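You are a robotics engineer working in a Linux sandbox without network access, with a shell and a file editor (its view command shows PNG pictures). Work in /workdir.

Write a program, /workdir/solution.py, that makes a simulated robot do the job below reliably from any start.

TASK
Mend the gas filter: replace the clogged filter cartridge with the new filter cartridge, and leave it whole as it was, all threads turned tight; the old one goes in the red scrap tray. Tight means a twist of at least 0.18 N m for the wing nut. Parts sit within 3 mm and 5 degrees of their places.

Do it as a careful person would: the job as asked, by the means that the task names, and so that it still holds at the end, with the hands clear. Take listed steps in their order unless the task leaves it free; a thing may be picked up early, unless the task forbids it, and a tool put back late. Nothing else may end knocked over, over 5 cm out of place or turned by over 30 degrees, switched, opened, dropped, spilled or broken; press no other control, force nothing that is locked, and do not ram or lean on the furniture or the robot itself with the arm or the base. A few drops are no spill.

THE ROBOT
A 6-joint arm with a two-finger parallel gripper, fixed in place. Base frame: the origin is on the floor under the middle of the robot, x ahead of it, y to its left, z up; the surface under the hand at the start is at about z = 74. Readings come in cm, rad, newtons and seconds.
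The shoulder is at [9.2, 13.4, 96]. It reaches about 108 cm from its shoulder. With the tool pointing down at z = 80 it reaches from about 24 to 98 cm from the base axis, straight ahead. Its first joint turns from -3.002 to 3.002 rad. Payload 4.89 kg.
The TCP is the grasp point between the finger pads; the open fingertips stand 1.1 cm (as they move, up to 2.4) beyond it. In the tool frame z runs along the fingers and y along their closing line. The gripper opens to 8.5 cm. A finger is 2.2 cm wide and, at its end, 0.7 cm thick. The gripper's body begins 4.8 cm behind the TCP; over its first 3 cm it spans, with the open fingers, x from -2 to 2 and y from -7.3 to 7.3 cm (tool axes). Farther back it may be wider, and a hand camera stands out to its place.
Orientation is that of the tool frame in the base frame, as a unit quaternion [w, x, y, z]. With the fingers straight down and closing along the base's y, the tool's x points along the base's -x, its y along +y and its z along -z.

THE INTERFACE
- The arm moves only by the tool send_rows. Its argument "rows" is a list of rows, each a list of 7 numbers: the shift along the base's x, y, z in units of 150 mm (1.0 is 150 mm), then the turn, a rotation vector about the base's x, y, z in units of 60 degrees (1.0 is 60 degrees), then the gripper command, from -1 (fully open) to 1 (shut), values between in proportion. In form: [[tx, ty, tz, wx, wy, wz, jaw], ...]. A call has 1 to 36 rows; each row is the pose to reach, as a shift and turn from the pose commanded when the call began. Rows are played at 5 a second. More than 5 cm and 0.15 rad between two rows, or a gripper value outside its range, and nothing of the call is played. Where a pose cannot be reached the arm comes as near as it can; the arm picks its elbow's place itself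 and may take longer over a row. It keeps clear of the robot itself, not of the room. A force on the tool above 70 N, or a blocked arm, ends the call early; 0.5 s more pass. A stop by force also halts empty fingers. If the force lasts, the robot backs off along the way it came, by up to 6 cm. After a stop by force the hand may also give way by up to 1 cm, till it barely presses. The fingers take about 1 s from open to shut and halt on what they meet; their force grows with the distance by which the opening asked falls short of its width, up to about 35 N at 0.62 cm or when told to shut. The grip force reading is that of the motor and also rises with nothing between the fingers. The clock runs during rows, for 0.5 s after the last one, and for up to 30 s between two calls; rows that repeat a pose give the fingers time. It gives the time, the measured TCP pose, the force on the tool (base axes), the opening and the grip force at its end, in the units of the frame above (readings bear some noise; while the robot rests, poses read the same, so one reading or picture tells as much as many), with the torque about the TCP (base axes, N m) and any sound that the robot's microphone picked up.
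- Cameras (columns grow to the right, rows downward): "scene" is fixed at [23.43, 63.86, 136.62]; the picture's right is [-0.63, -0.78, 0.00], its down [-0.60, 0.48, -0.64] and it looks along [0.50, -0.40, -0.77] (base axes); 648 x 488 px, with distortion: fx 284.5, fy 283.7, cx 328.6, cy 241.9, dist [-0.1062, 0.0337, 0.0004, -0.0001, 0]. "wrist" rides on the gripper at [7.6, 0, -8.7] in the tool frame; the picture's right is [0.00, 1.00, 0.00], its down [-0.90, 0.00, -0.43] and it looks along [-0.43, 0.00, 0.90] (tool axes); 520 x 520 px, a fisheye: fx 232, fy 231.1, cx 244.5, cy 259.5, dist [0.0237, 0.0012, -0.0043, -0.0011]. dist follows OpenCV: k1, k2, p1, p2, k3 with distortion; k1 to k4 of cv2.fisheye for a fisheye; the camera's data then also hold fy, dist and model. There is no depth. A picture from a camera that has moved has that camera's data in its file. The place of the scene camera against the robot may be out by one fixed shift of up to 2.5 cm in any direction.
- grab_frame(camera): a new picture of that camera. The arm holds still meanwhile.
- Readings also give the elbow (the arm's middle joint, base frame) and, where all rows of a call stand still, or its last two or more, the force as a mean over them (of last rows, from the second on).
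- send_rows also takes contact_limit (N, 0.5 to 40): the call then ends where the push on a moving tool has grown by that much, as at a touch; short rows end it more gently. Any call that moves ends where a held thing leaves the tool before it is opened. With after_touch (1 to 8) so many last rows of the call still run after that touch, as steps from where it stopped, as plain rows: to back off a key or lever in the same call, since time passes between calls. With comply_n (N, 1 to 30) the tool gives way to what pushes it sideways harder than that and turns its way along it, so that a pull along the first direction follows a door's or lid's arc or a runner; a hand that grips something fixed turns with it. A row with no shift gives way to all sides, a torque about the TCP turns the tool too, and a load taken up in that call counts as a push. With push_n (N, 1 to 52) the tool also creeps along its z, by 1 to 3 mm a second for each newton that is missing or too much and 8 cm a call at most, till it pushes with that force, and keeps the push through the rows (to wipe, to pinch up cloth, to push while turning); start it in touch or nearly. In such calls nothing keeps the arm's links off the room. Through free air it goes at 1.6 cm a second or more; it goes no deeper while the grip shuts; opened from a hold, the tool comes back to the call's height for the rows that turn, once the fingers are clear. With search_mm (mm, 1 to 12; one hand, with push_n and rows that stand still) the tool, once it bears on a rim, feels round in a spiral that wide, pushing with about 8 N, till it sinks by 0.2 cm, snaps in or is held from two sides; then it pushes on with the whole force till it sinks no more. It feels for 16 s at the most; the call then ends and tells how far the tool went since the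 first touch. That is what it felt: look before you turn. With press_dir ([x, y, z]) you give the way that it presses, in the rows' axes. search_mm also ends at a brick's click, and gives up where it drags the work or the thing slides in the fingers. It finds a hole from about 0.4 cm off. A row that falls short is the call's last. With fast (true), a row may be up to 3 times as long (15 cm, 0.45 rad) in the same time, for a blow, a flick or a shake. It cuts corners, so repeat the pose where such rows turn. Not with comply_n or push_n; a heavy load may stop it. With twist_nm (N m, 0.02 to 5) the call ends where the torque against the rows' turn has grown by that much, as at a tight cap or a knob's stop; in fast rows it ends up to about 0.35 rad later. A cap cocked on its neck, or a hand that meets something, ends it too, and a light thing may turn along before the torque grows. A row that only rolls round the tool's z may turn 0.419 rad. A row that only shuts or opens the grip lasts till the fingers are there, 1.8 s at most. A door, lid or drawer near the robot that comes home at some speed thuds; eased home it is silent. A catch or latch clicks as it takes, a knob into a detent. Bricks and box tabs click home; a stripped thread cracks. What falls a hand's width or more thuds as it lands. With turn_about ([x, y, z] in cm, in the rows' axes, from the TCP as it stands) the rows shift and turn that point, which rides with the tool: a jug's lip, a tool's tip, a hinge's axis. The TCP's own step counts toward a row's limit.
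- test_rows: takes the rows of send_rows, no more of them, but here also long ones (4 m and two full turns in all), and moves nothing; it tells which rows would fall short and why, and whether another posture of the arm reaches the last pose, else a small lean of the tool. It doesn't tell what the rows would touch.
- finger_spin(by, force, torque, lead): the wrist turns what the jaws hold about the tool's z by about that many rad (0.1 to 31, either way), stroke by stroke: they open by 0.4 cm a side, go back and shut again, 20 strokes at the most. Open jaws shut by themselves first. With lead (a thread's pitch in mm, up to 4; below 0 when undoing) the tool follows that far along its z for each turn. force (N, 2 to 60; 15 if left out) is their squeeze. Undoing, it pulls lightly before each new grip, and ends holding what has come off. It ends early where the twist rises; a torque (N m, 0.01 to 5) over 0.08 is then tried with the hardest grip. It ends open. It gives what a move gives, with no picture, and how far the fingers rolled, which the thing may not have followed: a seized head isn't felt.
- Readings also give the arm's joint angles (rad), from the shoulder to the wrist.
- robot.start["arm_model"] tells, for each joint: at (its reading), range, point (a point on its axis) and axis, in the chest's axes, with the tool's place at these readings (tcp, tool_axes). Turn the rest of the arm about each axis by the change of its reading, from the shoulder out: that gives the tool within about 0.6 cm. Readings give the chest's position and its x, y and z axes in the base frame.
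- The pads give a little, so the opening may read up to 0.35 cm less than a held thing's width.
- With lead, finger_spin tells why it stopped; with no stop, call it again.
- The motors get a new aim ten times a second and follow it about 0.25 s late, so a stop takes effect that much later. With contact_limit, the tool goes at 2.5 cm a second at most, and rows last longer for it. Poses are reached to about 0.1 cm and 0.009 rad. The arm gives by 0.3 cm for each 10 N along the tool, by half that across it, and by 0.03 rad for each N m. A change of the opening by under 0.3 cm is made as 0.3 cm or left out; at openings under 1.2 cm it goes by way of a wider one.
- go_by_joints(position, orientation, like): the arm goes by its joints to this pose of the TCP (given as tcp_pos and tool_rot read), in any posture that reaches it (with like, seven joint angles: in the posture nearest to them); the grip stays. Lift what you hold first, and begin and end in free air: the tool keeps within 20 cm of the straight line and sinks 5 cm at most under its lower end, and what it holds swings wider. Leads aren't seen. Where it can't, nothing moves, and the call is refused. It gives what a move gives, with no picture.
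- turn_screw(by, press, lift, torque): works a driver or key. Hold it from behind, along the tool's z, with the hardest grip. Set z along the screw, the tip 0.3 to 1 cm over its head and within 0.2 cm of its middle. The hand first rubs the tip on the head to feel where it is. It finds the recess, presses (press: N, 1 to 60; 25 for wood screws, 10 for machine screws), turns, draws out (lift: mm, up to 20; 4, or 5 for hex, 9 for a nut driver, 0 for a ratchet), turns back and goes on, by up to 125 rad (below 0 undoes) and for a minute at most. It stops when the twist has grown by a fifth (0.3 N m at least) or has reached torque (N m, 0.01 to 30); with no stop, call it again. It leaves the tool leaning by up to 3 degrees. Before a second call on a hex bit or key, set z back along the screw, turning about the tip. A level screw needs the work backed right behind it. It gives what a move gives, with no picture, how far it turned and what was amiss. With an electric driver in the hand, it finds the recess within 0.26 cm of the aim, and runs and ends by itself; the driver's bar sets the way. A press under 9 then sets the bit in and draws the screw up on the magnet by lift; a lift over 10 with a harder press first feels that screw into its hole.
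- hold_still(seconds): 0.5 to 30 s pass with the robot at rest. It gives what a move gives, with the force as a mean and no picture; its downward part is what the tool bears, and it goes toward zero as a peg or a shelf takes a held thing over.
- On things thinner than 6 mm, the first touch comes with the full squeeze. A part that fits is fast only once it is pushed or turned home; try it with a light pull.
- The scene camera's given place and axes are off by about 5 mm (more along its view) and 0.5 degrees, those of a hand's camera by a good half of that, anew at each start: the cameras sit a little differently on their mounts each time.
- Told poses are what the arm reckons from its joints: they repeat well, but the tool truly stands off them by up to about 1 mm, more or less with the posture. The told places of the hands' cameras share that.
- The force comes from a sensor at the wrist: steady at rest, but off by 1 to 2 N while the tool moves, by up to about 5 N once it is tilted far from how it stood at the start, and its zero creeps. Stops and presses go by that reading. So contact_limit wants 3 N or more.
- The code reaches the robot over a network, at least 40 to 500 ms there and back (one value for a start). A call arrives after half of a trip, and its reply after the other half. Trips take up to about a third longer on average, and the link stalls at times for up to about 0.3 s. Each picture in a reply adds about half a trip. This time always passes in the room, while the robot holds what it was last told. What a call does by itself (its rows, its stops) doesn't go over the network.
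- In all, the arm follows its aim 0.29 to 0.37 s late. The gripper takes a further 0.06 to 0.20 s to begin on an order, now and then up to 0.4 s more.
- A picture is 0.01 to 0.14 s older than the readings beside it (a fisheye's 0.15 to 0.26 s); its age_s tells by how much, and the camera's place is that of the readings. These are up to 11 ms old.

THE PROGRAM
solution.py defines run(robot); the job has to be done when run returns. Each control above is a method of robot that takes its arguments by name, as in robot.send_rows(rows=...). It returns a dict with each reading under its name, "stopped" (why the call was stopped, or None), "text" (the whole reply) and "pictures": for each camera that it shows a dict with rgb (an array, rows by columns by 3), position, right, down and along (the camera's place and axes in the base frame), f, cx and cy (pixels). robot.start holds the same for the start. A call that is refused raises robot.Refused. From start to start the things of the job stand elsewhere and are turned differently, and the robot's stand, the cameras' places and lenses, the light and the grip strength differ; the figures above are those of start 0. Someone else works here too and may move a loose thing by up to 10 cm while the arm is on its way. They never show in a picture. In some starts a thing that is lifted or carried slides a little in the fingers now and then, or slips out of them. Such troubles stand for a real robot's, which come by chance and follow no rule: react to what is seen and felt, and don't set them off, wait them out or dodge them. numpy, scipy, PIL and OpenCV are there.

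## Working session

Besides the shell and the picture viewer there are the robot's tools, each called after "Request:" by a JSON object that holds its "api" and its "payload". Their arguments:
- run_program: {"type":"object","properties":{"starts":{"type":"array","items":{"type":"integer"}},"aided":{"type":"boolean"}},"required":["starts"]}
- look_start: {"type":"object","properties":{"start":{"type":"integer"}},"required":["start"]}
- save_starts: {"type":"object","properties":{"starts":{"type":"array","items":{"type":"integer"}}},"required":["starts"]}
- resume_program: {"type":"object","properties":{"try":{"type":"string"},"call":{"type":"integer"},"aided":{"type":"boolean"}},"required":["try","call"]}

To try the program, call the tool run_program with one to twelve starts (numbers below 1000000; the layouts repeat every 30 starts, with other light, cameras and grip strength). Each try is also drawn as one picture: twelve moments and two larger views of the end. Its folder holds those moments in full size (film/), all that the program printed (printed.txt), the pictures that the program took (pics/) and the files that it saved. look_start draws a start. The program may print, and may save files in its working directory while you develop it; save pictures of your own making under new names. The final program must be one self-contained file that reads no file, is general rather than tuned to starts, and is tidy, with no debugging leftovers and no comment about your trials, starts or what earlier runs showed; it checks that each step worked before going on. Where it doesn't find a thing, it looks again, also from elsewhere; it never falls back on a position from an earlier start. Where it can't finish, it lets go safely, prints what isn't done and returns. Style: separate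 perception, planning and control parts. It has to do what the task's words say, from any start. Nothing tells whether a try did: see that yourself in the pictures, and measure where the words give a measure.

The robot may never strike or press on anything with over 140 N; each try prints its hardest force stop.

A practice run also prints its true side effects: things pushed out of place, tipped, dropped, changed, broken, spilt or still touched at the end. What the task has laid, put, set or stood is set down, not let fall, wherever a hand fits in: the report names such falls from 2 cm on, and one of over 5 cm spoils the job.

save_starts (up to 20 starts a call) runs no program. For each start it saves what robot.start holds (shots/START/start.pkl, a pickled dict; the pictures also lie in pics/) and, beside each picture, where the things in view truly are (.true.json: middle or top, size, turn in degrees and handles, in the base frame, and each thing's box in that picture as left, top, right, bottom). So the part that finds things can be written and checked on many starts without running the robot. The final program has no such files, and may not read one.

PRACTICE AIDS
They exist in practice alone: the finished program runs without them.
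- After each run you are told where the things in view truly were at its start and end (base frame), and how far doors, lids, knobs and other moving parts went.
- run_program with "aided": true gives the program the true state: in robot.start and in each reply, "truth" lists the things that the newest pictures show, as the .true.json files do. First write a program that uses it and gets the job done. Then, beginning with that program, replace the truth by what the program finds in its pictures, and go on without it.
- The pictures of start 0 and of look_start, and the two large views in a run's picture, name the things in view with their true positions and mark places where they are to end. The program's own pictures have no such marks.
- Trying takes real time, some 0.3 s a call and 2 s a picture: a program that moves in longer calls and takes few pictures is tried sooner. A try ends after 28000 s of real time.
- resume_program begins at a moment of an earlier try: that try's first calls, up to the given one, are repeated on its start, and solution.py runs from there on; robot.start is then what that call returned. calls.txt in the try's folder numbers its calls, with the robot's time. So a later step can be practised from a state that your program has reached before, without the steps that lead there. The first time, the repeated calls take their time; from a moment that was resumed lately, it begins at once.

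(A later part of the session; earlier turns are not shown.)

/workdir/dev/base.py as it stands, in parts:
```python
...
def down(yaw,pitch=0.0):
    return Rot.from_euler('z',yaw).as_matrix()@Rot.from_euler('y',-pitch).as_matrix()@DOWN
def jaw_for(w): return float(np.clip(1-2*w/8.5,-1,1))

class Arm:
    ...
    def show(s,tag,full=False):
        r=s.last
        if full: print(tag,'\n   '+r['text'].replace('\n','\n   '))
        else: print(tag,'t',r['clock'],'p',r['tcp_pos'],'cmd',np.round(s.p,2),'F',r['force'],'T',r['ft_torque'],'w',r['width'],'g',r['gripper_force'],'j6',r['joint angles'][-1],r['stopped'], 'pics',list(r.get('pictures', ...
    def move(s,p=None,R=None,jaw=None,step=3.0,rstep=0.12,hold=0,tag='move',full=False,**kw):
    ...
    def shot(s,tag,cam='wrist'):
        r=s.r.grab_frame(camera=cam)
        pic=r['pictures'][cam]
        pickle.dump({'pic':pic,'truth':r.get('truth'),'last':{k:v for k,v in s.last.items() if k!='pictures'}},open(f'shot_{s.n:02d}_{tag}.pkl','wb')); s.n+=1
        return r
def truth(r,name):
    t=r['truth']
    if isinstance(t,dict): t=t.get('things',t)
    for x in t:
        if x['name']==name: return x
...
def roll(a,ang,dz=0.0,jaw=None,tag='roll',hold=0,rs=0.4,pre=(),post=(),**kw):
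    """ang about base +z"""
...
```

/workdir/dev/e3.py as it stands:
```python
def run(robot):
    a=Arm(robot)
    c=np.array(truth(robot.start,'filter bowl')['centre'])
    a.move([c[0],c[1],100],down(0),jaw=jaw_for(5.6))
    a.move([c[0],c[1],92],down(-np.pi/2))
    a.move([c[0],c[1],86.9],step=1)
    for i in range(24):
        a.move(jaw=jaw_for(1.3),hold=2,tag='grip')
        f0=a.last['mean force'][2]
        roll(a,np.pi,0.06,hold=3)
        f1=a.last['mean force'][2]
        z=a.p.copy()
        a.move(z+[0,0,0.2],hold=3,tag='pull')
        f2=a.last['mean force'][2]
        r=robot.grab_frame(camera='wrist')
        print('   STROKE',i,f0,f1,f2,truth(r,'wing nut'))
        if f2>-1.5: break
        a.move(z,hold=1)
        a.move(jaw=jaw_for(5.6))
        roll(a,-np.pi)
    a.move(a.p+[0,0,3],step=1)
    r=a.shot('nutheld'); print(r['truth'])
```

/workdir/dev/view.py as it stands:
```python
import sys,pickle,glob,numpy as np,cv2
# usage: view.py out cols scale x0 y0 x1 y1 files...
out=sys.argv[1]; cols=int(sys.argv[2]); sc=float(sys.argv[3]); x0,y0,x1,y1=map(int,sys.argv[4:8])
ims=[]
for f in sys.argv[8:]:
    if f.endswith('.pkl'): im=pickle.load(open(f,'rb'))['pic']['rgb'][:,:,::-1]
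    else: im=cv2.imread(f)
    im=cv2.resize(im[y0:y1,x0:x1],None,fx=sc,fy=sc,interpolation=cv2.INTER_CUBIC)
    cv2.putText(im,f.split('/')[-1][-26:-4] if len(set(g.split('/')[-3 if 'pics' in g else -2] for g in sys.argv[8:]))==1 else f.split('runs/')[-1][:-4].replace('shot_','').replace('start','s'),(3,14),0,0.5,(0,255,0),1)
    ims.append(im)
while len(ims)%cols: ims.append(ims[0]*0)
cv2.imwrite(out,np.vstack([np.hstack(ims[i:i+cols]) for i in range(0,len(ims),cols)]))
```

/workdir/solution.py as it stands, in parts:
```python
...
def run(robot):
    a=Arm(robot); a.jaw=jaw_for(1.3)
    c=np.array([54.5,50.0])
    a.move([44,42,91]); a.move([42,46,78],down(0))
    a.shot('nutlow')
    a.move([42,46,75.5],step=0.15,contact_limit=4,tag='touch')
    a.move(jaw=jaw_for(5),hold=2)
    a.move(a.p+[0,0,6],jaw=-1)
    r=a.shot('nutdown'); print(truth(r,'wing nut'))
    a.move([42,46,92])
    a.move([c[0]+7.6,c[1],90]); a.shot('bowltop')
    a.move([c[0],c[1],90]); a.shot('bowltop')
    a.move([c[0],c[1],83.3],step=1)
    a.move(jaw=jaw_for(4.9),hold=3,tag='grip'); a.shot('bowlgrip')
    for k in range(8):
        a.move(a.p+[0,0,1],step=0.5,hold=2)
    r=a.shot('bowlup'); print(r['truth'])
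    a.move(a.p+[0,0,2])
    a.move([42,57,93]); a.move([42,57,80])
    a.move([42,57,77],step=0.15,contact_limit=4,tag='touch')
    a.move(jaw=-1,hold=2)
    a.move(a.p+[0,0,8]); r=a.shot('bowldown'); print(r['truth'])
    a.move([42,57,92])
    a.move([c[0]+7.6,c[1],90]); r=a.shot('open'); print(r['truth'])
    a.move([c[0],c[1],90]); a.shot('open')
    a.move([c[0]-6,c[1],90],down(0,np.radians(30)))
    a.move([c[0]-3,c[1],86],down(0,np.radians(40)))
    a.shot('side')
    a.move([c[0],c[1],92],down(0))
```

View /tmp/a.png

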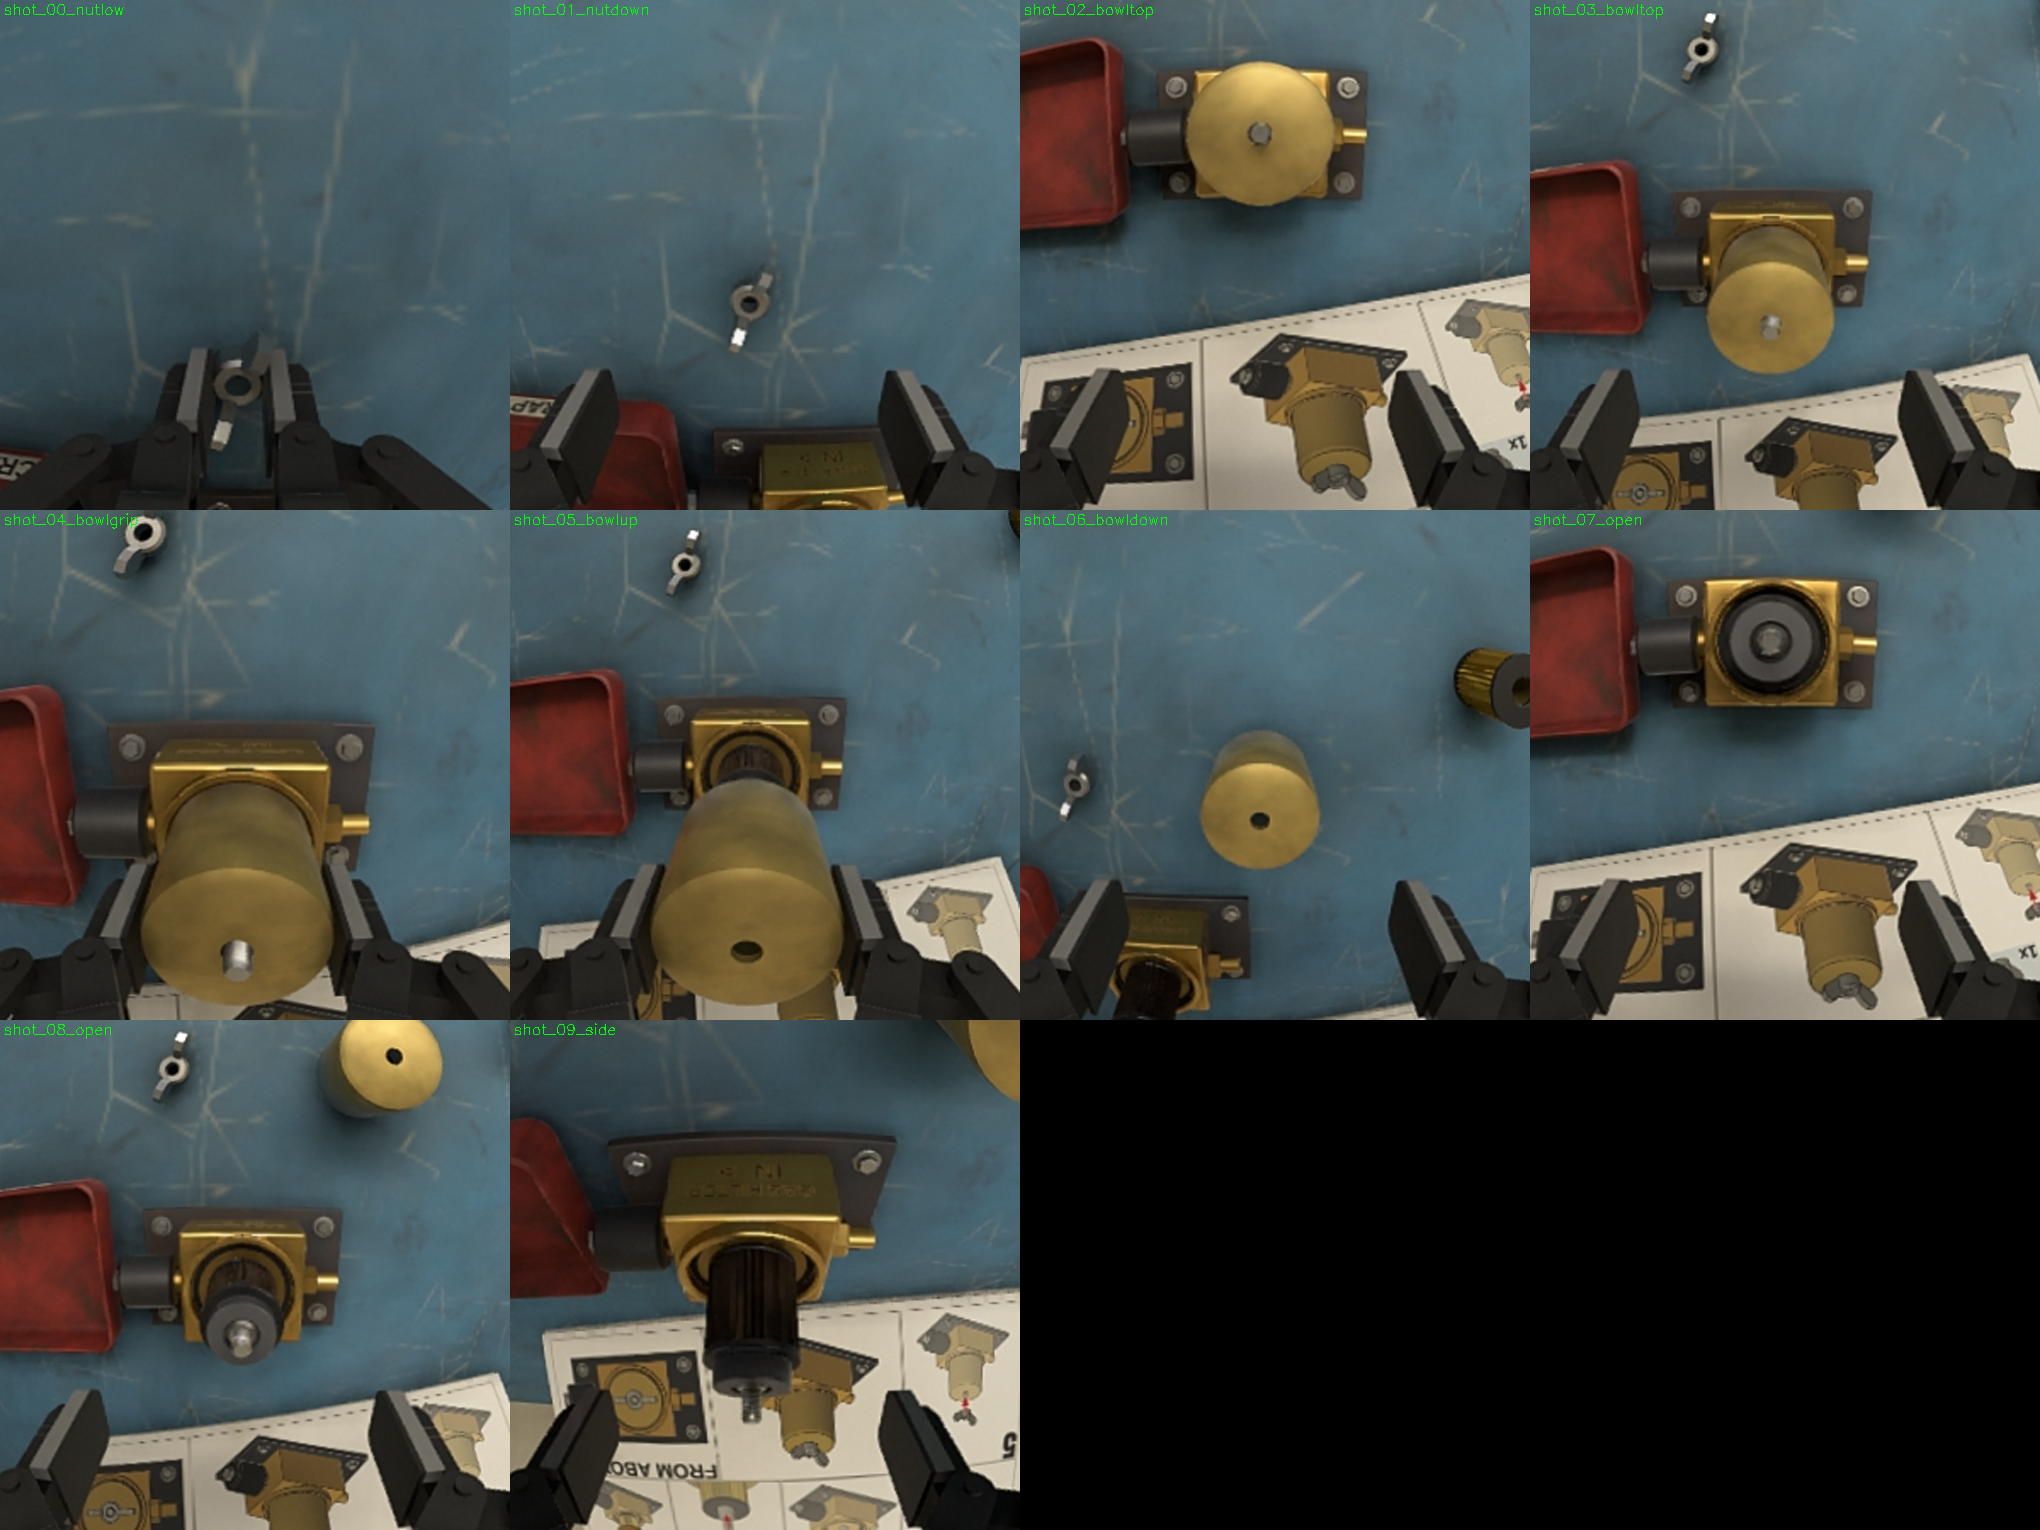

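```bash
cd /workdir/dev; python3 - <<'E'
s=open('base.py').read()
s=s.replace("""        else: print(tag,'t',r['clock'],'p',r['tcp_pos'],'cmd',np.round(s.p,2),'F',r['force'],'T',r['ft_torque'],'w',r['width'],'g',r['gripper_force'],'j6',r['joint angles'][-1],r['stopped'], 'pics',list(r.get('pictures',{})))""",
"""        elif tag!='move': print(tag,r['clock'],r['tcp_pos'],'F',r.get('mean force',r['force']),'T',r['ft_torque'],'w',r['width'],'g',r['gripper_force'],(r['stopped'] or '')[:60], r.get('sound',''))""")
s+='''
def tr(r,*names):
    for n in names:
        t=truth(r,n)
        if t: print('     ',n,t['centre'],t['yaw'],t['tilt'])
'''
open('base.py','w').write(s)
E
cat > e5.py <<'E'
def run(robot):
    a=Arm(robot); a.R=down(0); a.jaw=-1
    c=np.array([54.5,50.0])
    def pick(xy,z,w,tag):
        a.move([xy[0],xy[1],max(a.p[2],z+4)],jaw=jaw_for(w+2)); a.move([xy[0],xy[1],z],step=1.5)
        a.move(jaw=jaw_for(w-0.5),hold=3,tag='grip '+tag); a.shot('grip_'+tag)
    def put(xy,z,tag,zc=92):
        a.move([a.p[0],a.p[1],zc],step=1,hold=2,tag='lifted'); a.move([xy[0],xy[1],zc]); a.shot('held_'+tag); a.move([xy[0],xy[1],z+1])
        a.move([xy[0],xy[1],z-1],step=0.15,contact_limit=4,tag='touch')
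        a.move(jaw=jaw_for(a.last['width']+1.5),hold=1); a.move(a.p+[0,0,5],jaw=-1); return a.shot('down_'+tag)
    def mount(z0,z1,tag):
        a.move([a.p[0],a.p[1],z0+1.5],step=2); a.move([c[0],c[1],z0+1.5]); a.shot('over_'+tag); a.move([c[0],c[1],z0+0.4])
        a.move([c[0],c[1],z1-0.5],step=0.25,contact_limit=4,tag='mount '+tag)
        print('   wanted',z1)
        a.move(jaw=jaw_for(a.last['width']+1.5),hold=1); a.move([c[0],c[1],90],jaw=-1); r=a.shot('on_'+tag); return r
    pick(c,82.95+2.33,3.0,'ring'); r=put([42,39],76.5,'ring'); tr(r,'swarf catcher ring')
    a.move([42,39,92])
    pick(c,82.2,3.8,'old'); r=put([53.9,34.8],78.2,'old'); tr(r,'clogged filter cartridge')
    a.move([53.9,34.8,92])
    a.move([c[0]+7.6,c[1],90]); r=a.shot('bare'); print(r['truth'])
    a.move([c[0],c[1],90]); a.shot('bare')
    a.move([c[0]-6,c[1],90],down(0,np.radians(30)))
    a.move([c[0]-3,c[1],86],down(0,np.radians(40)))
    a.shot('side')
    a.move([c[0],c[1],92],down(0))
    a.move([35.7,69.8,92]); a.move([35.7,69.8,83]); a.shot('new')
    pick([35.7,69.8],77.8,3.8,'new'); r=mount(85.2+3.8,78.4+3.8,'new'); tr(r,'new filter cartridge')
    pick([42,39],76.48,3.0,'ring'); r=mount(85.2+2.48,82.8+2.48,'ring'); tr(r,'swarf catcher ring')
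    pick([42,57],78.9,5.4,'bowl'); r=mount(85.2+4.9,78.4+4.9,'bowl'); tr(r,'filter bowl')
    a.move([42,46,92]); pick([42,46],76.6,1.66,'nut')
    a.move([42,46,90]); a.move([c[0],c[1],90],down(np.pi/2)); a.move([c[0],c[1],88.4])
    a.move([c[0],c[1],86.5],step=0.1,contact_limit=3,tag='nut touch')
    tr(a.shot('nuton'),'wing nut')
E
cat base.py e5.py > ../solution.py
```

```text
(no output)
```

Request:
{"api": "resume_program", "payload": {"try": "007_start0", "call": 132, "aided": true}}

```text
start 0: the program ran to its end; ended at 357 s after 83 calls; force stops 0; side effects: gf nut is still touched; picture: runs/008_start0/film.png
truly, at the start (base frame, cm): new filter cartridge middle [35.7, 69.8, 76.2], turned 162.0 degrees; filter bowl middle [54.5, 50.0, 81.3], turned -90.0 degrees; wing nut middle [54.5, 50.0, 85.4], turned -90.0 degrees; scrap top [53.9, 34.8, 74.4], turned -90.0 degrees; ear defenders middle [90.0, -2.0, 78.1], turned -60.0 degrees
truly, at the end (base frame, cm): new filter cartridge middle [54.4, 50.0, 80.6], turned 162.0 degrees; swarf catcher ring middle [54.5, 50.0, 83.3], turned -90.0 degrees; filter bowl middle [41.9, 56.9, 77.0], turned -90.0 degrees; wing nut middle [54.5, 50.0, 86.1], turned 68.0 degrees; clogged filter cartridge middle [53.9, 34.8, 76.6], turned -90.0 degrees; scrap top [53.9, 34.8, 74.4], turned -90.0 degrees; red scrap tray middle [53.9, 34.8, 75.5], turned -90.0 degrees; filter leaflet middle [76.2, 52.6, 87.3], turned -79.0 degrees
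13] T [0.06, -0.05, 0.0] w 3.82 g 20.3  
touch 258.9 [53.85, 34.81, 78.19] F [-0.2, -0.7, 0.7] T [0.12, -0.06, 0.0] w 3.82 g 20.3 stopped in row 9: the force on the tool changed by as much a 
      clogged filter cartridge [53.9, 34.8, 76.6] -90.0 0
[{'name': 'new filter cartridge', 'centre': [35.7, 69.8, 76.2], 'size': [3.8, 3.8, 4.4], 'yaw': 162.0, 'tilt': 0, 'foot_top_z': [74.0, 78.4]}, {'name': 'swarf catcher ring', 'centre': [42.0, 39.0, 74.5], 'size': [3.0, 3.0, 1.0], 'yaw': -90.0, 'tilt': 0, 'foot_top_z': [74.0, 75.0]}, {'name': 'filter bowl', 'centre': [42.0, 57.0, 77.0], 'size': [5.4, 5.4, 5.9], 'yaw': -90.0, 'tilt': 0, 'foot_top_z': [74.0, 79.9]}, {'name': 'wing nut', 'centre': [42.0, 46.0, 75.1], 'size': [4.4, 1.8, 2.2], 'yaw': -22.0, 'tilt': 0, 'foot_top_z': [74.0, 76.2]}, {'name': 'clogged filter cartridge', 'centre': [53.9, 34.8, 76.6], 'size': [3.8, 3.8, 4.4], 'yaw': -90.0, 'tilt': 0, 'foot_top_z': [74.4, 78.8]}, {'name': 'scrap', 'top': [53.9, 34.8, 74.4], 'size': [13.4, 10.4], 'yaw': -90.0}, {'name': 'filter leaflet', 'centre': [76.2, 52.6, 87.3], 'size': [42.0, 19.3, 26.5], 'yaw': -79.0, 'tilt': 0, 'foot_top_z': [74.0, 100.5]}, {'name': 'red scrap tray', 'centre': [53.9, 34.8, 75.5], 'size': [14.0, 11.0, 3.0], 'yaw': -90.0, 'tilt': 0, 'foot_top_z': [74.0, 77.0]}]
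grip new 282.2 [35.75, 69.79, 77.78] F [-0.09, -0.91, 0.63] T [0.15, -0.05, 0.0] w 3.71 g 20.2  
mount new 295.5 [54.51, 49.98, 82.19] F [0.0, -0.2, 1.3] T [0.06, -0.04, 0.0] w 3.71 g 20.0 stopped in row 31: the force on the tool changed by as much  
   wanted 82.2
      new filter cartridge [54.4, 50.0, 80.6] 162.0 0
grip ring 305.7 [42.01, 39.01, 76.44] F [-0.09, -0.15, 0.9] T [0.02, 0.02, 0.02] w 2.99 g 22.9  
mount ring 314.8 [54.49, 50.04, 85.25] F [-0.2, -0.6, 0.5] T [0.11, -0.07, 0.0] w 2.99 g 22.9 stopped in row 14: the force on the tool changed by as much  
   wanted 85.28
      swarf catcher ring [54.5, 50.0, 83.3] -90.0 0
grip bowl 324.1 [42.03, 56.95, 78.94] F [0.04, -0.73, 0.62] T [0.09, -0.01, 0.01] w 5.4 g 20.2  
mount bowl 336.3 [54.49, 50.04, 82.83] F [-0.6, -0.7, 0.7] T [0.1, -0.11, 0.0] w 4.93 g 0.0  
   wanted 83.30000000000001
      filter bowl [41.9, 56.9, 77.0] -90.0 0
grip nut 348.1 [42.0, 46.02, 76.61] F [-0.63, -0.35, 0.28] T [0.09, -0.11, 0.0] w 1.69 g 20.6  
nut touch 357.1 [54.46, 50.02, 87.69] F [0.0, -0.7, 0.3] T [0.03, -0.02, -0.01] w 1.69 g 20.8 stopped in row 9: the force on the tool changed by as much a 
      wing nut [54.5, 50.0, 86.1] 68.0 0
```

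```bash
cd /workdir/runs; R=$(ls -d */ | tail -1); cat ${R}printed.txt | cut -c1-200 | head -12; tail -2 ${R}calls.txt; python3 ../dev/view.py /tmp/a.png 6 1.3 120 90 370 390 $R/shot*.pkl
```

```text
grip ring 228.8 [54.52, 49.99, 85.22] F [-0.41, -0.38, 0.43] T [0.06, -0.06, 0.01] w 2.99 g 22.7  
lifted 231.6 [54.51, 49.98, 91.99] F [-0.18, -0.73, 0.01] T [0.11, -0.05, -0.01] w 2.99 g 22.3  
touch 238.3 [42.06, 39.01, 76.45] F [-0.4, -0.7, 1.0] T [0.09, -0.09, 0.02] w 2.99 g 22.8 stopped in row 11: the force on the tool changed by as much  
      swarf catcher ring [42.0, 39.0, 74.5] -90.0 0
grip old 249.0 [54.45, 50.0, 82.19] F [-0.56, -0.55, 0.61] T [0.08, -0.11, 0.0] w 3.82 g 20.4  
lifted 252.4 [54.45, 49.98, 92.01] F [-0.44, -0.5, -0.13] T [0.06, -0.05, 0.0] w 3.82 g 20.3  
touch 258.9 [53.85, 34.81, 78.19] F [-0.2, -0.7, 0.7] T [0.12, -0.06, 0.0] w 3.82 g 20.3 stopped in row 9: the force on the tool changed by as much a 
      clogged filter cartridge [53.9, 34.8, 76.6] -90.0 0
[{'name': 'new filter cartridge', 'centre': [35.7, 69.8, 76.2], 'size': [3.8, 3.8, 4.4], 'yaw': 162.0, 'tilt': 0, 'foot_top_z': [74.0, 78.4]}, {'name': 'swarf catcher ring', 'centre': [42.0, 39.0, 74.
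grip new 282.2 [35.75, 69.79, 77.78] F [-0.09, -0.91, 0.63] T [0.15, -0.05, 0.0] w 3.71 g 20.2  
mount new 295.5 [54.51, 49.98, 82.19] F [0.0, -0.2, 1.3] T [0.06, -0.04, 0.0] w 3.71 g 20.0 stopped in row 31: the force on the tool changed by as much  
   wanted 82.2
214 357.1 s send_rows
215 357.2 s grab_frame
```

View /tmp/a.png

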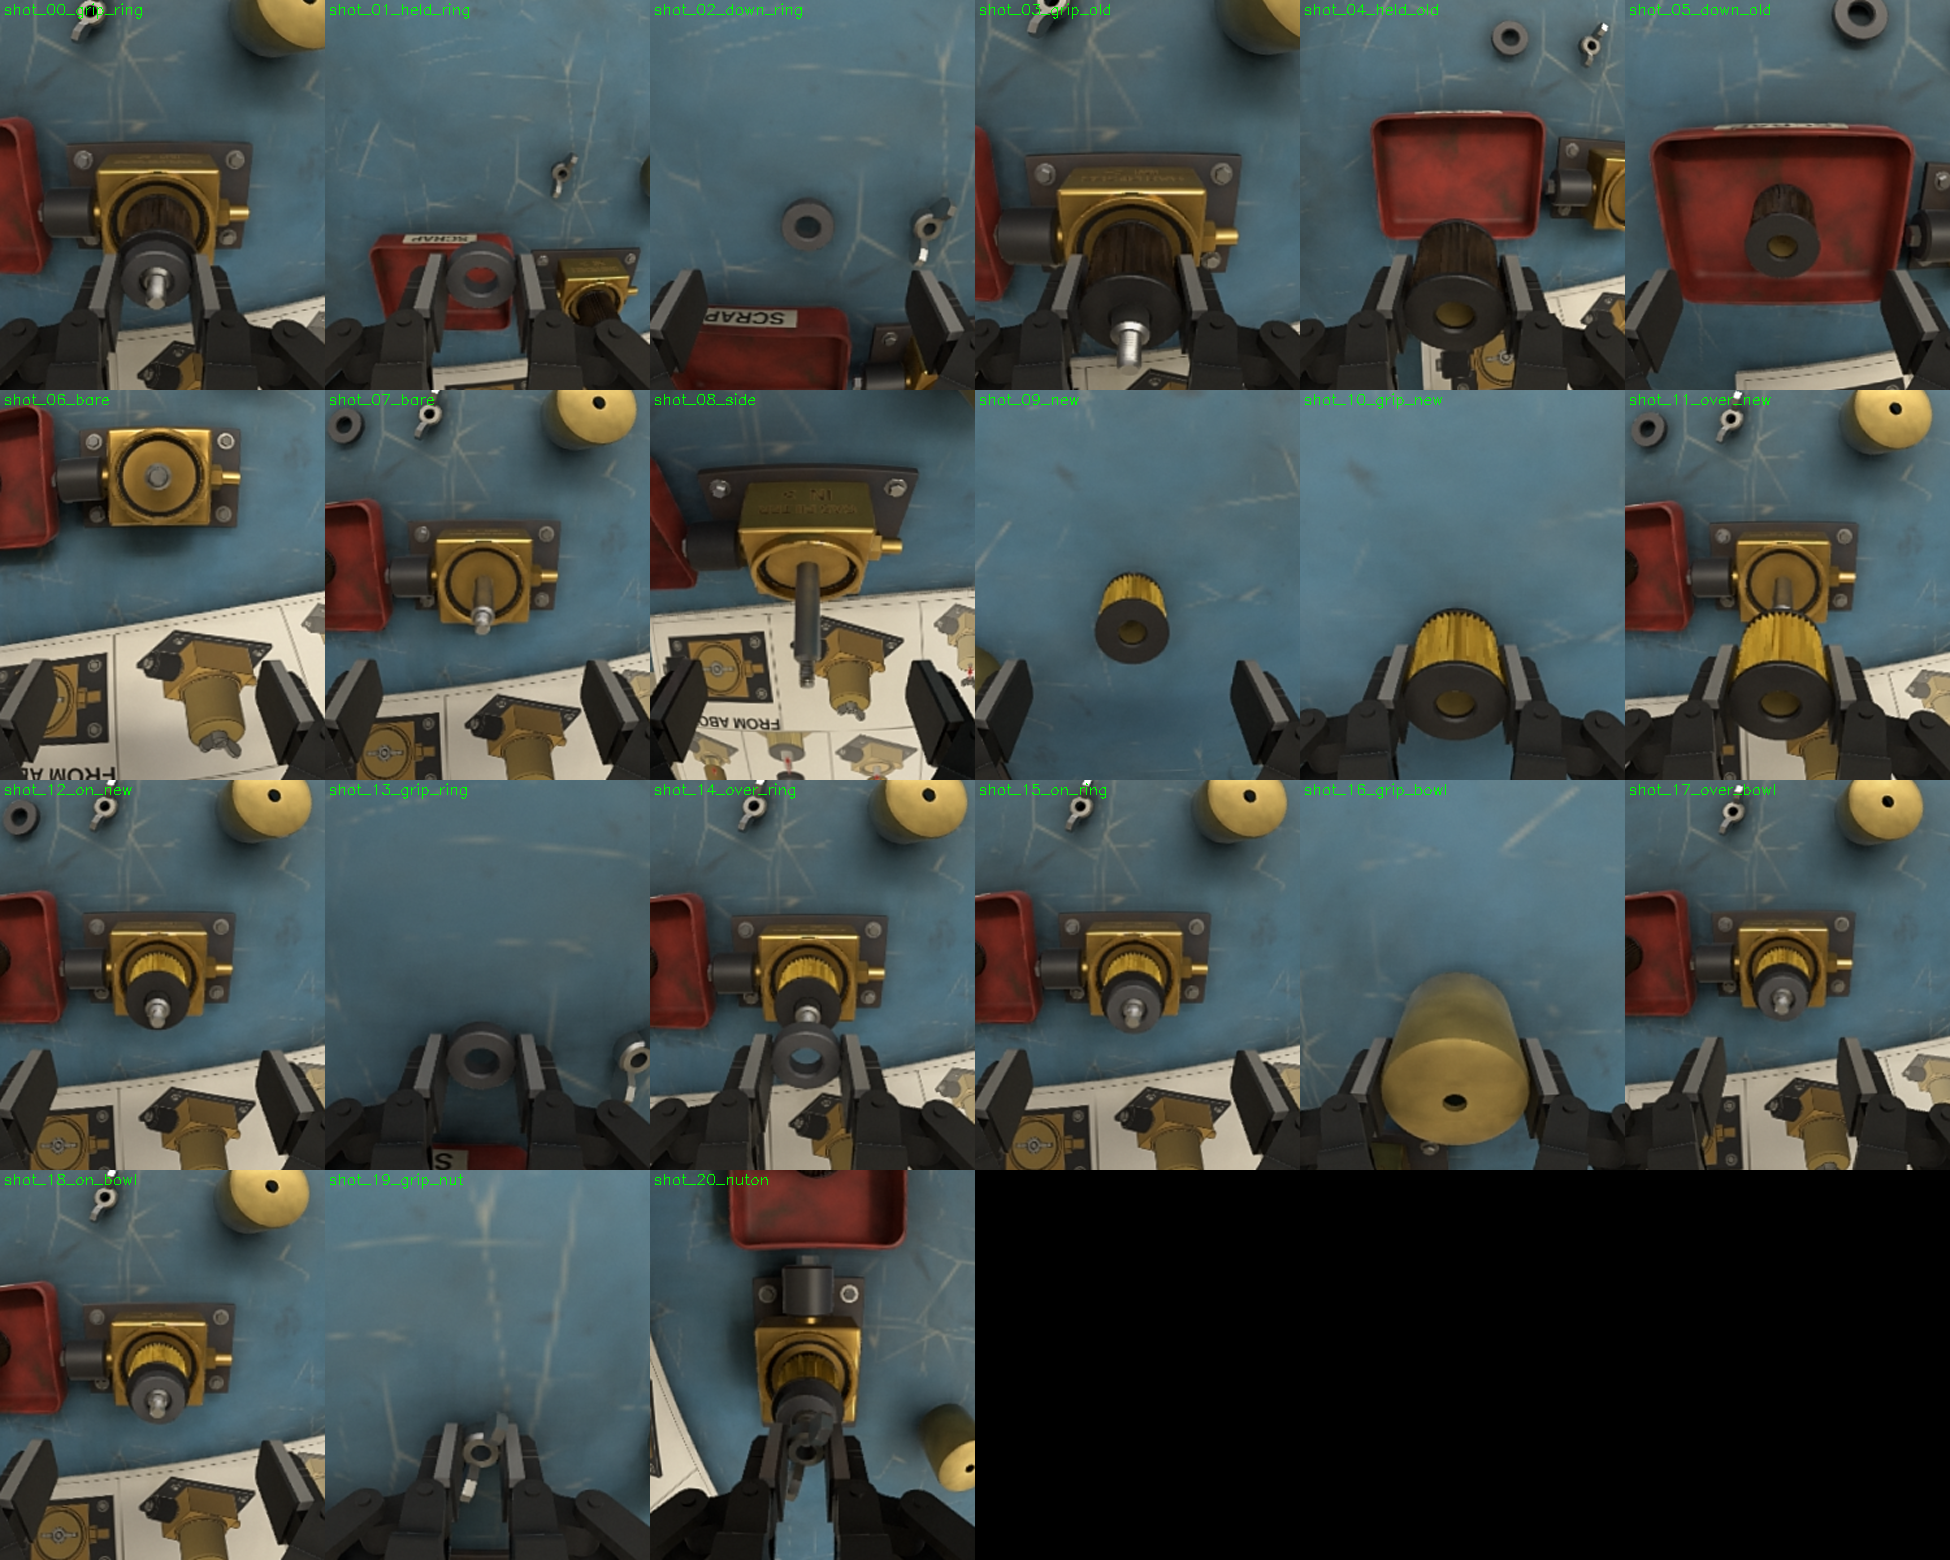

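```bash
cd /workdir/dev; awk '$1>=190 && $1<=203' ../runs/008_start0/calls.txt; python3 - <<'E'
s=open('base.py').read()
s=s.replace("elif tag!='move':","elif tag!='move' or r['stopped']:")
open('base.py','w').write(s)
E
cat > e6.py <<'E'
def run(robot):
    a=Arm(robot); a.R=down(0); a.jaw=jaw_for(4.9)
    print(robot.start['text'])
    a.move([a.p[0],a.p[1],91.6],step=2,full=True)
    print({k:v for k,v in a.last.items() if k not in('text','pictures','truth')})
    tr(a.shot('x'),'filter bowl')
E
cat base.py e6.py > ../solution.py
```

```text
190 314.8 s send_rows
191 316.4 s send_rows
192 317.6 s send_rows
193 317.7 s grab_frame
194 319.5 s send_rows
195 321.9 s send_rows
196 324.1 s send_rows
197 324.2 s grab_frame
198 326.4 s send_rows
199 328.2 s send_rows
200 328.3 s grab_frame
201 329.3 s send_rows
202 336.3 s send_rows
203 337.9 s send_rows
```

Request:
{"api": "resume_program", "payload": {"try": "008_start0", "call": 197, "aided": true}}

```text
start 0: the program ran to its end; ended at 325 s after 2 calls; force stops 0; side effects: gf bowl is still touched; picture: runs/009_start0/film.png
truly, at the start (base frame, cm): new filter cartridge middle [35.7, 69.8, 76.2], turned 162.0 degrees; filter bowl middle [54.5, 50.0, 81.3], turned -90.0 degrees; wing nut middle [54.5, 50.0, 85.4], turned -90.0 degrees; scrap top [53.9, 34.8, 74.4], turned -90.0 degrees; ear defenders middle [90.0, -2.0, 78.1], turned -60.0 degrees
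truly, at the end (base frame, cm): new filter cartridge middle [54.5, 50.0, 80.6], turned 162.0 degrees; swarf catcher ring middle [41.9, 36.4, 74.5], turned -82.0 degrees; filter bowl middle [41.9, 57.0, 89.2], turned -90.0 degrees; wing nut middle [42.0, 46.0, 75.1], turned -22.0 degrees; clogged filter cartridge middle [53.9, 34.8, 76.6], turned -90.0 degrees; scrap top [53.9, 34.8, 74.4], turned -90.0 degrees; red scrap tray middle [53.9, 34.8, 75.5], turned -90.0 degrees; filter leaflet middle [76.2, 52.6, 87.3], turned -79.0 degrees
taken
move 
   clock: 325.1
   tcp_pos: [42.06, 56.99, 91.58]
   tool_rot: [0.001, 0.0, 1.0, -0.001]
   force: [-0.3, -0.3, -0.6]
   ft_torque: [0.04, -0.07, -0.01]
   width: 5.4
   gripper_force: 20.1
   joint angles: [0.808, 0.513, 0.0, 1.513, 2.028, 1.573, 0.808]
   elbow: [19.9, 15.59, 132.98]
   joints allow a turn about the tool's z of: [2.094, -3.84]
   chest position: [0.01, 0.01, 95.99]
   chest axes: [[1.0, 0.0, 0.0], [0.0, 1.0, 0.0], [0.0, 0.0, 1.0]]
{'stopped': None, 'clock': 325.1, 'tcp_pos': [42.06, 56.99, 91.58], 'tool_rot': [0.001, 0.0, 1.0, -0.001], 'force': [-0.3, -0.3, -0.6], 'ft_torque': [0.04, -0.07, -0.01], 'width': 5.4, 'gripper_force': 20.1, 'joint angles': [0.808, 0.513, 0.0, 1.513, 2.028, 1.573, 0.808], 'elbow': [19.9, 15.59, 132.98], "joints allow a turn about the tool's z of": [2.094, -3.84], 'chest position': [0.01, 0.01, 95.99], 'chest axes': [[1.0, 0.0, 0.0], [0.0, 1.0, 0.0], [0.0, 0.0, 1.0]]}
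      filter bowl [41.9, 57.0, 89.2] -90.0 0
```

```bash
cd /workdir/dev; cat > e7.py <<'E'
def run(robot):
    a=Arm(robot); a.R=down(0); a.jaw=jaw_for(4.9)
    c=np.array([54.5,50.0])
    a.move([a.p[0],a.p[1],91.6],step=2); a.move([c[0],c[1],91.6]); a.shot('over_bowl'); a.move([c[0],c[1],86]);
    a.move([c[0],c[1],82.8],step=0.15,contact_limit=4,tag='mount bowl')
    a.move(jaw=jaw_for(7),hold=1); a.move([c[0],c[1],90]); tr(a.shot('on_bowl'),'filter bowl','wing nut')
    a.move([42,46,90],jaw=jaw_for(4)); a.move([42,46,76.6]); a.move(jaw=jaw_for(1.16),hold=3,tag='grip')
    a.move([42,46,90]); a.move([c[0],c[1],90],down(np.pi/2)); a.move([c[0],c[1],88.4])
    a.move([c[0],c[1],86.5],step=0.1,contact_limit=3,tag='nut touch')
    tr(a.shot('nuton'),'wing nut')
    a.p[:2]=c; a.p[2]-=0.12
    a.move(hold=3,tag='press')
    for i in range(20):
        r=roll(a,-np.pi,-0.0625,hold=0,rs=0.2,twist_nm=0.15)
        if r['stopped']:
            print(r['text']); a.move(hold=3,tag='still'); tr(a.shot('tight'),'wing nut'); break
        z=a.p.copy()
        if i<2:
            a.move(z+[0,0,0.4],hold=3,tag='pull'); tr(a.shot('pull'),'wing nut'); a.move(z)
        a.move(jaw=jaw_for(5.6))
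        if i==0: a.p[2]+=0.1
        roll(a,np.pi,tag='move')
        a.move(jaw=jaw_for(1.16),hold=2,tag='grip')
    for k in range(8):
        roll(a,-0.03,hold=3)
    tr(a.shot('tight'),'wing nut')
E
cat base.py e7.py > ../solution.py
```

```text
(no output)
```

Request:
{"api": "resume_program", "payload": {"try": "008_start0", "call": 197, "aided": true}}

```text
start 0: the program ran to its end; ended at 499 s after 83 calls; force stops 0; side effects: gf nut is still touched; picture: runs/010_start0/film.png
truly, at the start (base frame, cm): new filter cartridge middle [35.7, 69.8, 76.2], turned 162.0 degrees; filter bowl middle [54.5, 50.0, 81.3], turned -90.0 degrees; wing nut middle [54.5, 50.0, 85.4], turned -90.0 degrees; scrap top [53.9, 34.8, 74.4], turned -90.0 degrees; ear defenders middle [90.0, -2.0, 78.1], turned -60.0 degrees
truly, at the end (base frame, cm): swarf catcher ring middle [41.9, 36.4, 74.5], turned -82.0 degrees; filter bowl middle [54.4, 50.0, 81.3], turned -90.0 degrees; wing nut middle [54.5, 50.0, 85.4], turned 49.0 degrees; clogged filter cartridge middle [53.9, 34.8, 76.6], turned -90.0 degrees; scrap top [53.9, 34.8, 74.4], turned -90.0 degrees; red scrap tray middle [53.9, 34.8, 75.5], turned -90.0 degrees; filter leaflet middle [76.2, 52.6, 87.3], turned -79.0 degrees
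 19.9  
roll 434.9 [54.44, 50.04, 87.5] F [0.1, -0.4, 0.9] T [0.07, -0.02, 0.01] w 1.69 g 20.5  
grip 441.0 [54.45, 50.04, 87.53] F [0.1, -0.63, 0.73] T [0.07, -0.03, -0.01] w 1.69 g 20.2  
roll 445.0 [54.45, 49.99, 87.47] F [-0.4, -1.0, 0.4] T [0.09, -0.02, 0.05] w 1.69 g 20.3  
grip 451.3 [54.45, 49.99, 87.47] F [0.34, -0.34, 0.15] T [0.02, -0.02, 0.01] w 1.69 g 20.5  
roll 455.3 [54.47, 50.05, 87.43] F [0.9, -0.9, 0.5] T [0.12, 0.08, 0.02] w 1.69 g 20.3  
grip 462.3 [54.48, 50.03, 87.44] F [0.23, -0.45, 0.19] T [0.06, -0.03, 0.01] w 1.69 g 20.5  
roll 466.3 [54.47, 50.01, 87.38] F [0.1, -0.9, 0.5] T [0.11, 0.0, 0.03] w 1.69 g 20.4  
grip 472.7 [54.47, 50.01, 87.35] F [-0.05, -1.03, -0.06] T [0.16, -0.05, -0.02] w 1.69 g 20.5  
roll 476.7 [54.44, 50.04, 87.29] F [0.1, -1.1, -0.2] T [0.14, -0.02, 0.06] w 1.69 g 20.7  
grip 483.0 [54.44, 50.03, 87.3] F [0.19, -1.2, 0.33] T [0.21, -0.06, 0.02] w 1.66 g 20.8  
roll 484.2 [54.44, 50.03, 87.3] F [-0.4, -0.6, 0.2] T [0.09, -0.05, -0.12] w 1.69 g 20.9 stopped in row 3: the torque grew by the amount asked; the c 
clock: 484.2
tcp_pos: [54.44, 50.03, 87.3]
tool_rot: [-0.004, -0.61, 0.792, -0.003]
force: [-0.4, -0.6, 0.2]
ft_torque: [0.09, -0.05, -0.12]
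width: 1.69
gripper_force: 20.9
joint angles: [0.609, 0.611, 0.0, 1.473, 2.079, 1.576, -0.703]
elbow: [25.61, 14.5, 130.8]
joints allow a turn about the tool's z of: [3.665, -2.269]
chest position: [0.01, 0.01, 95.99]
chest axes: [[1.0, 0.0, 0.0], [0.0, 1.0, 0.0], [0.0, 0.0, 1.0]]
stopped in row 3: the torque grew by the amount asked; the commanded pose is now the measured one
still 485.8 [54.44, 50.04, 87.3] F [-0.1, -1.05, 0.59] T [0.11, -0.03, -0.04] w 1.69 g 20.6  
      wing nut [54.5, 50.0, 85.4] 51.0 0
roll 487.6 [54.44, 50.04, 87.3] F [-0.02, -0.84, 0.2] T [0.12, -0.03, 0.05] w 1.69 g 20.2  
roll 489.1 [54.44, 50.04, 87.3] F [0.37, -1.07, 0.2] T [0.16, -0.02, 0.08] w 1.69 g 21.1  
roll 490.8 [54.44, 50.04, 87.3] F [-0.2, -0.6, 0.57] T [0.04, -0.13, 0.15] w 1.69 g 21.0  
roll 492.4 [54.45, 50.04, 87.3] F [0.09, -0.65, 0.27] T [0.07, 0.0, 0.18] w 1.73 g 21.8  
roll 493.9 [54.45, 50.04, 87.3] F [0.13, -0.55, 0.42] T [0.12, 0.05, 0.14] w 1.73 g 21.1  
roll 495.5 [54.45, 50.04, 87.3] F [0.18, -0.61, 0.61] T [0.13, 0.03, 0.13] w 1.73 g 21.7  
roll 497.1 [54.45, 50.04, 87.3] F [0.1, -0.23, 0.76] T [0.02, -0.03, 0.13] w 1.73 g 22.3  
roll 498.7 [54.45, 50.04, 87.3] F [-0.04, -0.57, 0.18] T [0.02, -0.09, 0.14] w 1.76 g 21.8  
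      wing nut [54.5, 50.0, 85.4] 49.0 0
```

```bash
cd /workdir/runs; R=$(ls -d */ | tail -1); cat ${R}printed.txt | cut -c1-200 | head -22; tail -2 ${R}calls.txt
```

```text
mount bowl 332.5 [54.52, 49.97, 83.77] F [0.4, -0.1, 0.5] T [0.05, -0.05, 0.03] w 5.4 g 20.5 stopped in row 18: the force on the tool changed by as much  
      filter bowl [54.4, 50.0, 81.4] -90.0 0
      wing nut [42.0, 46.0, 75.1] -22.0 0
grip 342.2 [41.95, 45.99, 76.63] F [-0.29, -0.66, 0.42] T [0.14, -0.1, 0.02] w 1.66 g 20.7  
nut touch 350.4 [54.47, 49.96, 87.98] F [0.0, 0.3, 0.5] T [-0.03, -0.04, 0.01] w 1.66 g 20.8 stopped in row 6: the force on the tool changed by as much a 
      wing nut [54.5, 50.0, 86.1] 68.0 0
press 352.2 [54.47, 49.96, 87.98] F [0.04, -0.13, 0.57] T [0.0, -0.05, 0.01] w 1.66 g 20.6  
roll 356.2 [54.44, 50.04, 87.93] F [0.0, -0.5, -0.2] T [0.08, -0.07, 0.05] w 1.66 g 19.9  
pull 357.8 [54.45, 50.02, 87.99] F [0.57, -0.1, -9.09] T [0.03, -0.02, 0.03] w 1.69 g 20.2  
      wing nut [54.5, 50.0, 86.1] -112.0 0
grip 365.1 [54.46, 50.06, 87.89] F [0.8, -1.13, 0.09] T [0.17, 0.06, -0.01] w 1.66 g 20.6  
roll 369.1 [54.45, 49.98, 87.84] F [0.0, -0.3, 0.2] T [-0.01, 0.06, 0.04] w 1.66 g 20.2  
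pull 370.7 [54.44, 49.99, 87.92] F [0.78, -0.22, -8.54] T [0.03, -0.03, 0.02] w 1.66 g 20.7  
      wing nut [54.5, 50.0, 86.0] 68.0 0
grip 378.1 [54.46, 49.99, 87.82] F [0.54, -0.17, 0.7] T [-0.02, 0.02, 0.01] w 1.69 g 20.7  
roll 382.1 [54.44, 50.05, 87.79] F [-0.2, -0.9, 0.3] T [0.14, -0.06, 0.04] w 1.69 g 21.4  
grip 388.7 [54.46, 50.02, 87.79] F [0.18, -0.39, 0.6] T [0.08, -0.04, 0.0] w 1.66 g 20.8  
roll 392.7 [54.44, 50.01, 87.7] F [-0.4, -1.1, 0.8] T [0.14, -0.06, 0.05] w 1.69 g 20.5  
grip 399.8 [54.45, 50.02, 87.72] F [0.13, -0.55, 0.18] T [0.1, -0.02, -0.01] w 1.66 g 20.0  
roll 403.8 [54.44, 50.0, 87.65] F [-0.4, -0.6, 0.4] T [0.05, -0.05, 0.03] w 1.69 g 20.4  
grip 410.5 [54.45, 49.99, 87.66] F [0.22, -0.5, 0.5] T [0.1, -0.05, 0.01] w 1.69 g 20.3  
roll 414.5 [54.44, 50.02, 87.62] F [-0.3, -0.6, 0.8] T [0.07, -0.04, 0.04] w 1.69 g 20.5  
279 498.7 s send_rows
280 498.9 s grab_frame
```

```bash
cd /workdir/dev; python3 -c "import torch" 2>&1 | tail -1; cat > e8.py <<'E'
def run(robot):
    a=Arm(robot)
    c=np.array(truth(robot.start,'filter bowl')['centre'])[:2]
    n=np.array(truth(robot.start,'new filter cartridge')['centre'])[:2]
    o=np.array([6.,0]); r=np.linalg.norm(c-o); u=(c-o)/r; v=np.array([-u[1],u[0]]); az=np.arctan2(u[1],u[0])
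    a.move([a.p[0],a.p[1],max(a.p[2],107)])
    for k,s in enumerate((0,-0.25,0.25)):
        p=o+min(r,76)*np.array([np.cos(az+s),np.sin(az+s)])
        a.move([p[0],p[1],107],down(az+s),step=4.5); a.shot('survey')
    a.move([c[0],c[1],104],down(az),step=4.5)
    p=c+u*5; a.move([p[0],p[1],93],step=4); a.shot('cal')
    for y,z in ((0,89),(-2.1,91),(2.1,91)):
        a.move([c[0],c[1],z],rstep=0.14); roll(a,az+y-np.arctan2(-a.R[1,0],-a.R[0,0]) if 0 else y-getattr(a,'y',0),tag='move'); a.y=y; a.shot('cal')
    roll(a,-2.1,tag='move')
    d=n-a.p[:2]
    t=robot.test_rows(rows=[[d[0]/15,d[1]/15,0,0,0,0,-1],[d[0]/15,d[1]/15,(77.8-a.p[2])/15,0,0,0,-1]])
    print({k:v for k,v in t.items() if k not in ('pictures','truth')})
E
cat base.py e8.py > ../solution.py
```

```text
ModuleNotFoundError: No module named 'torch'
```

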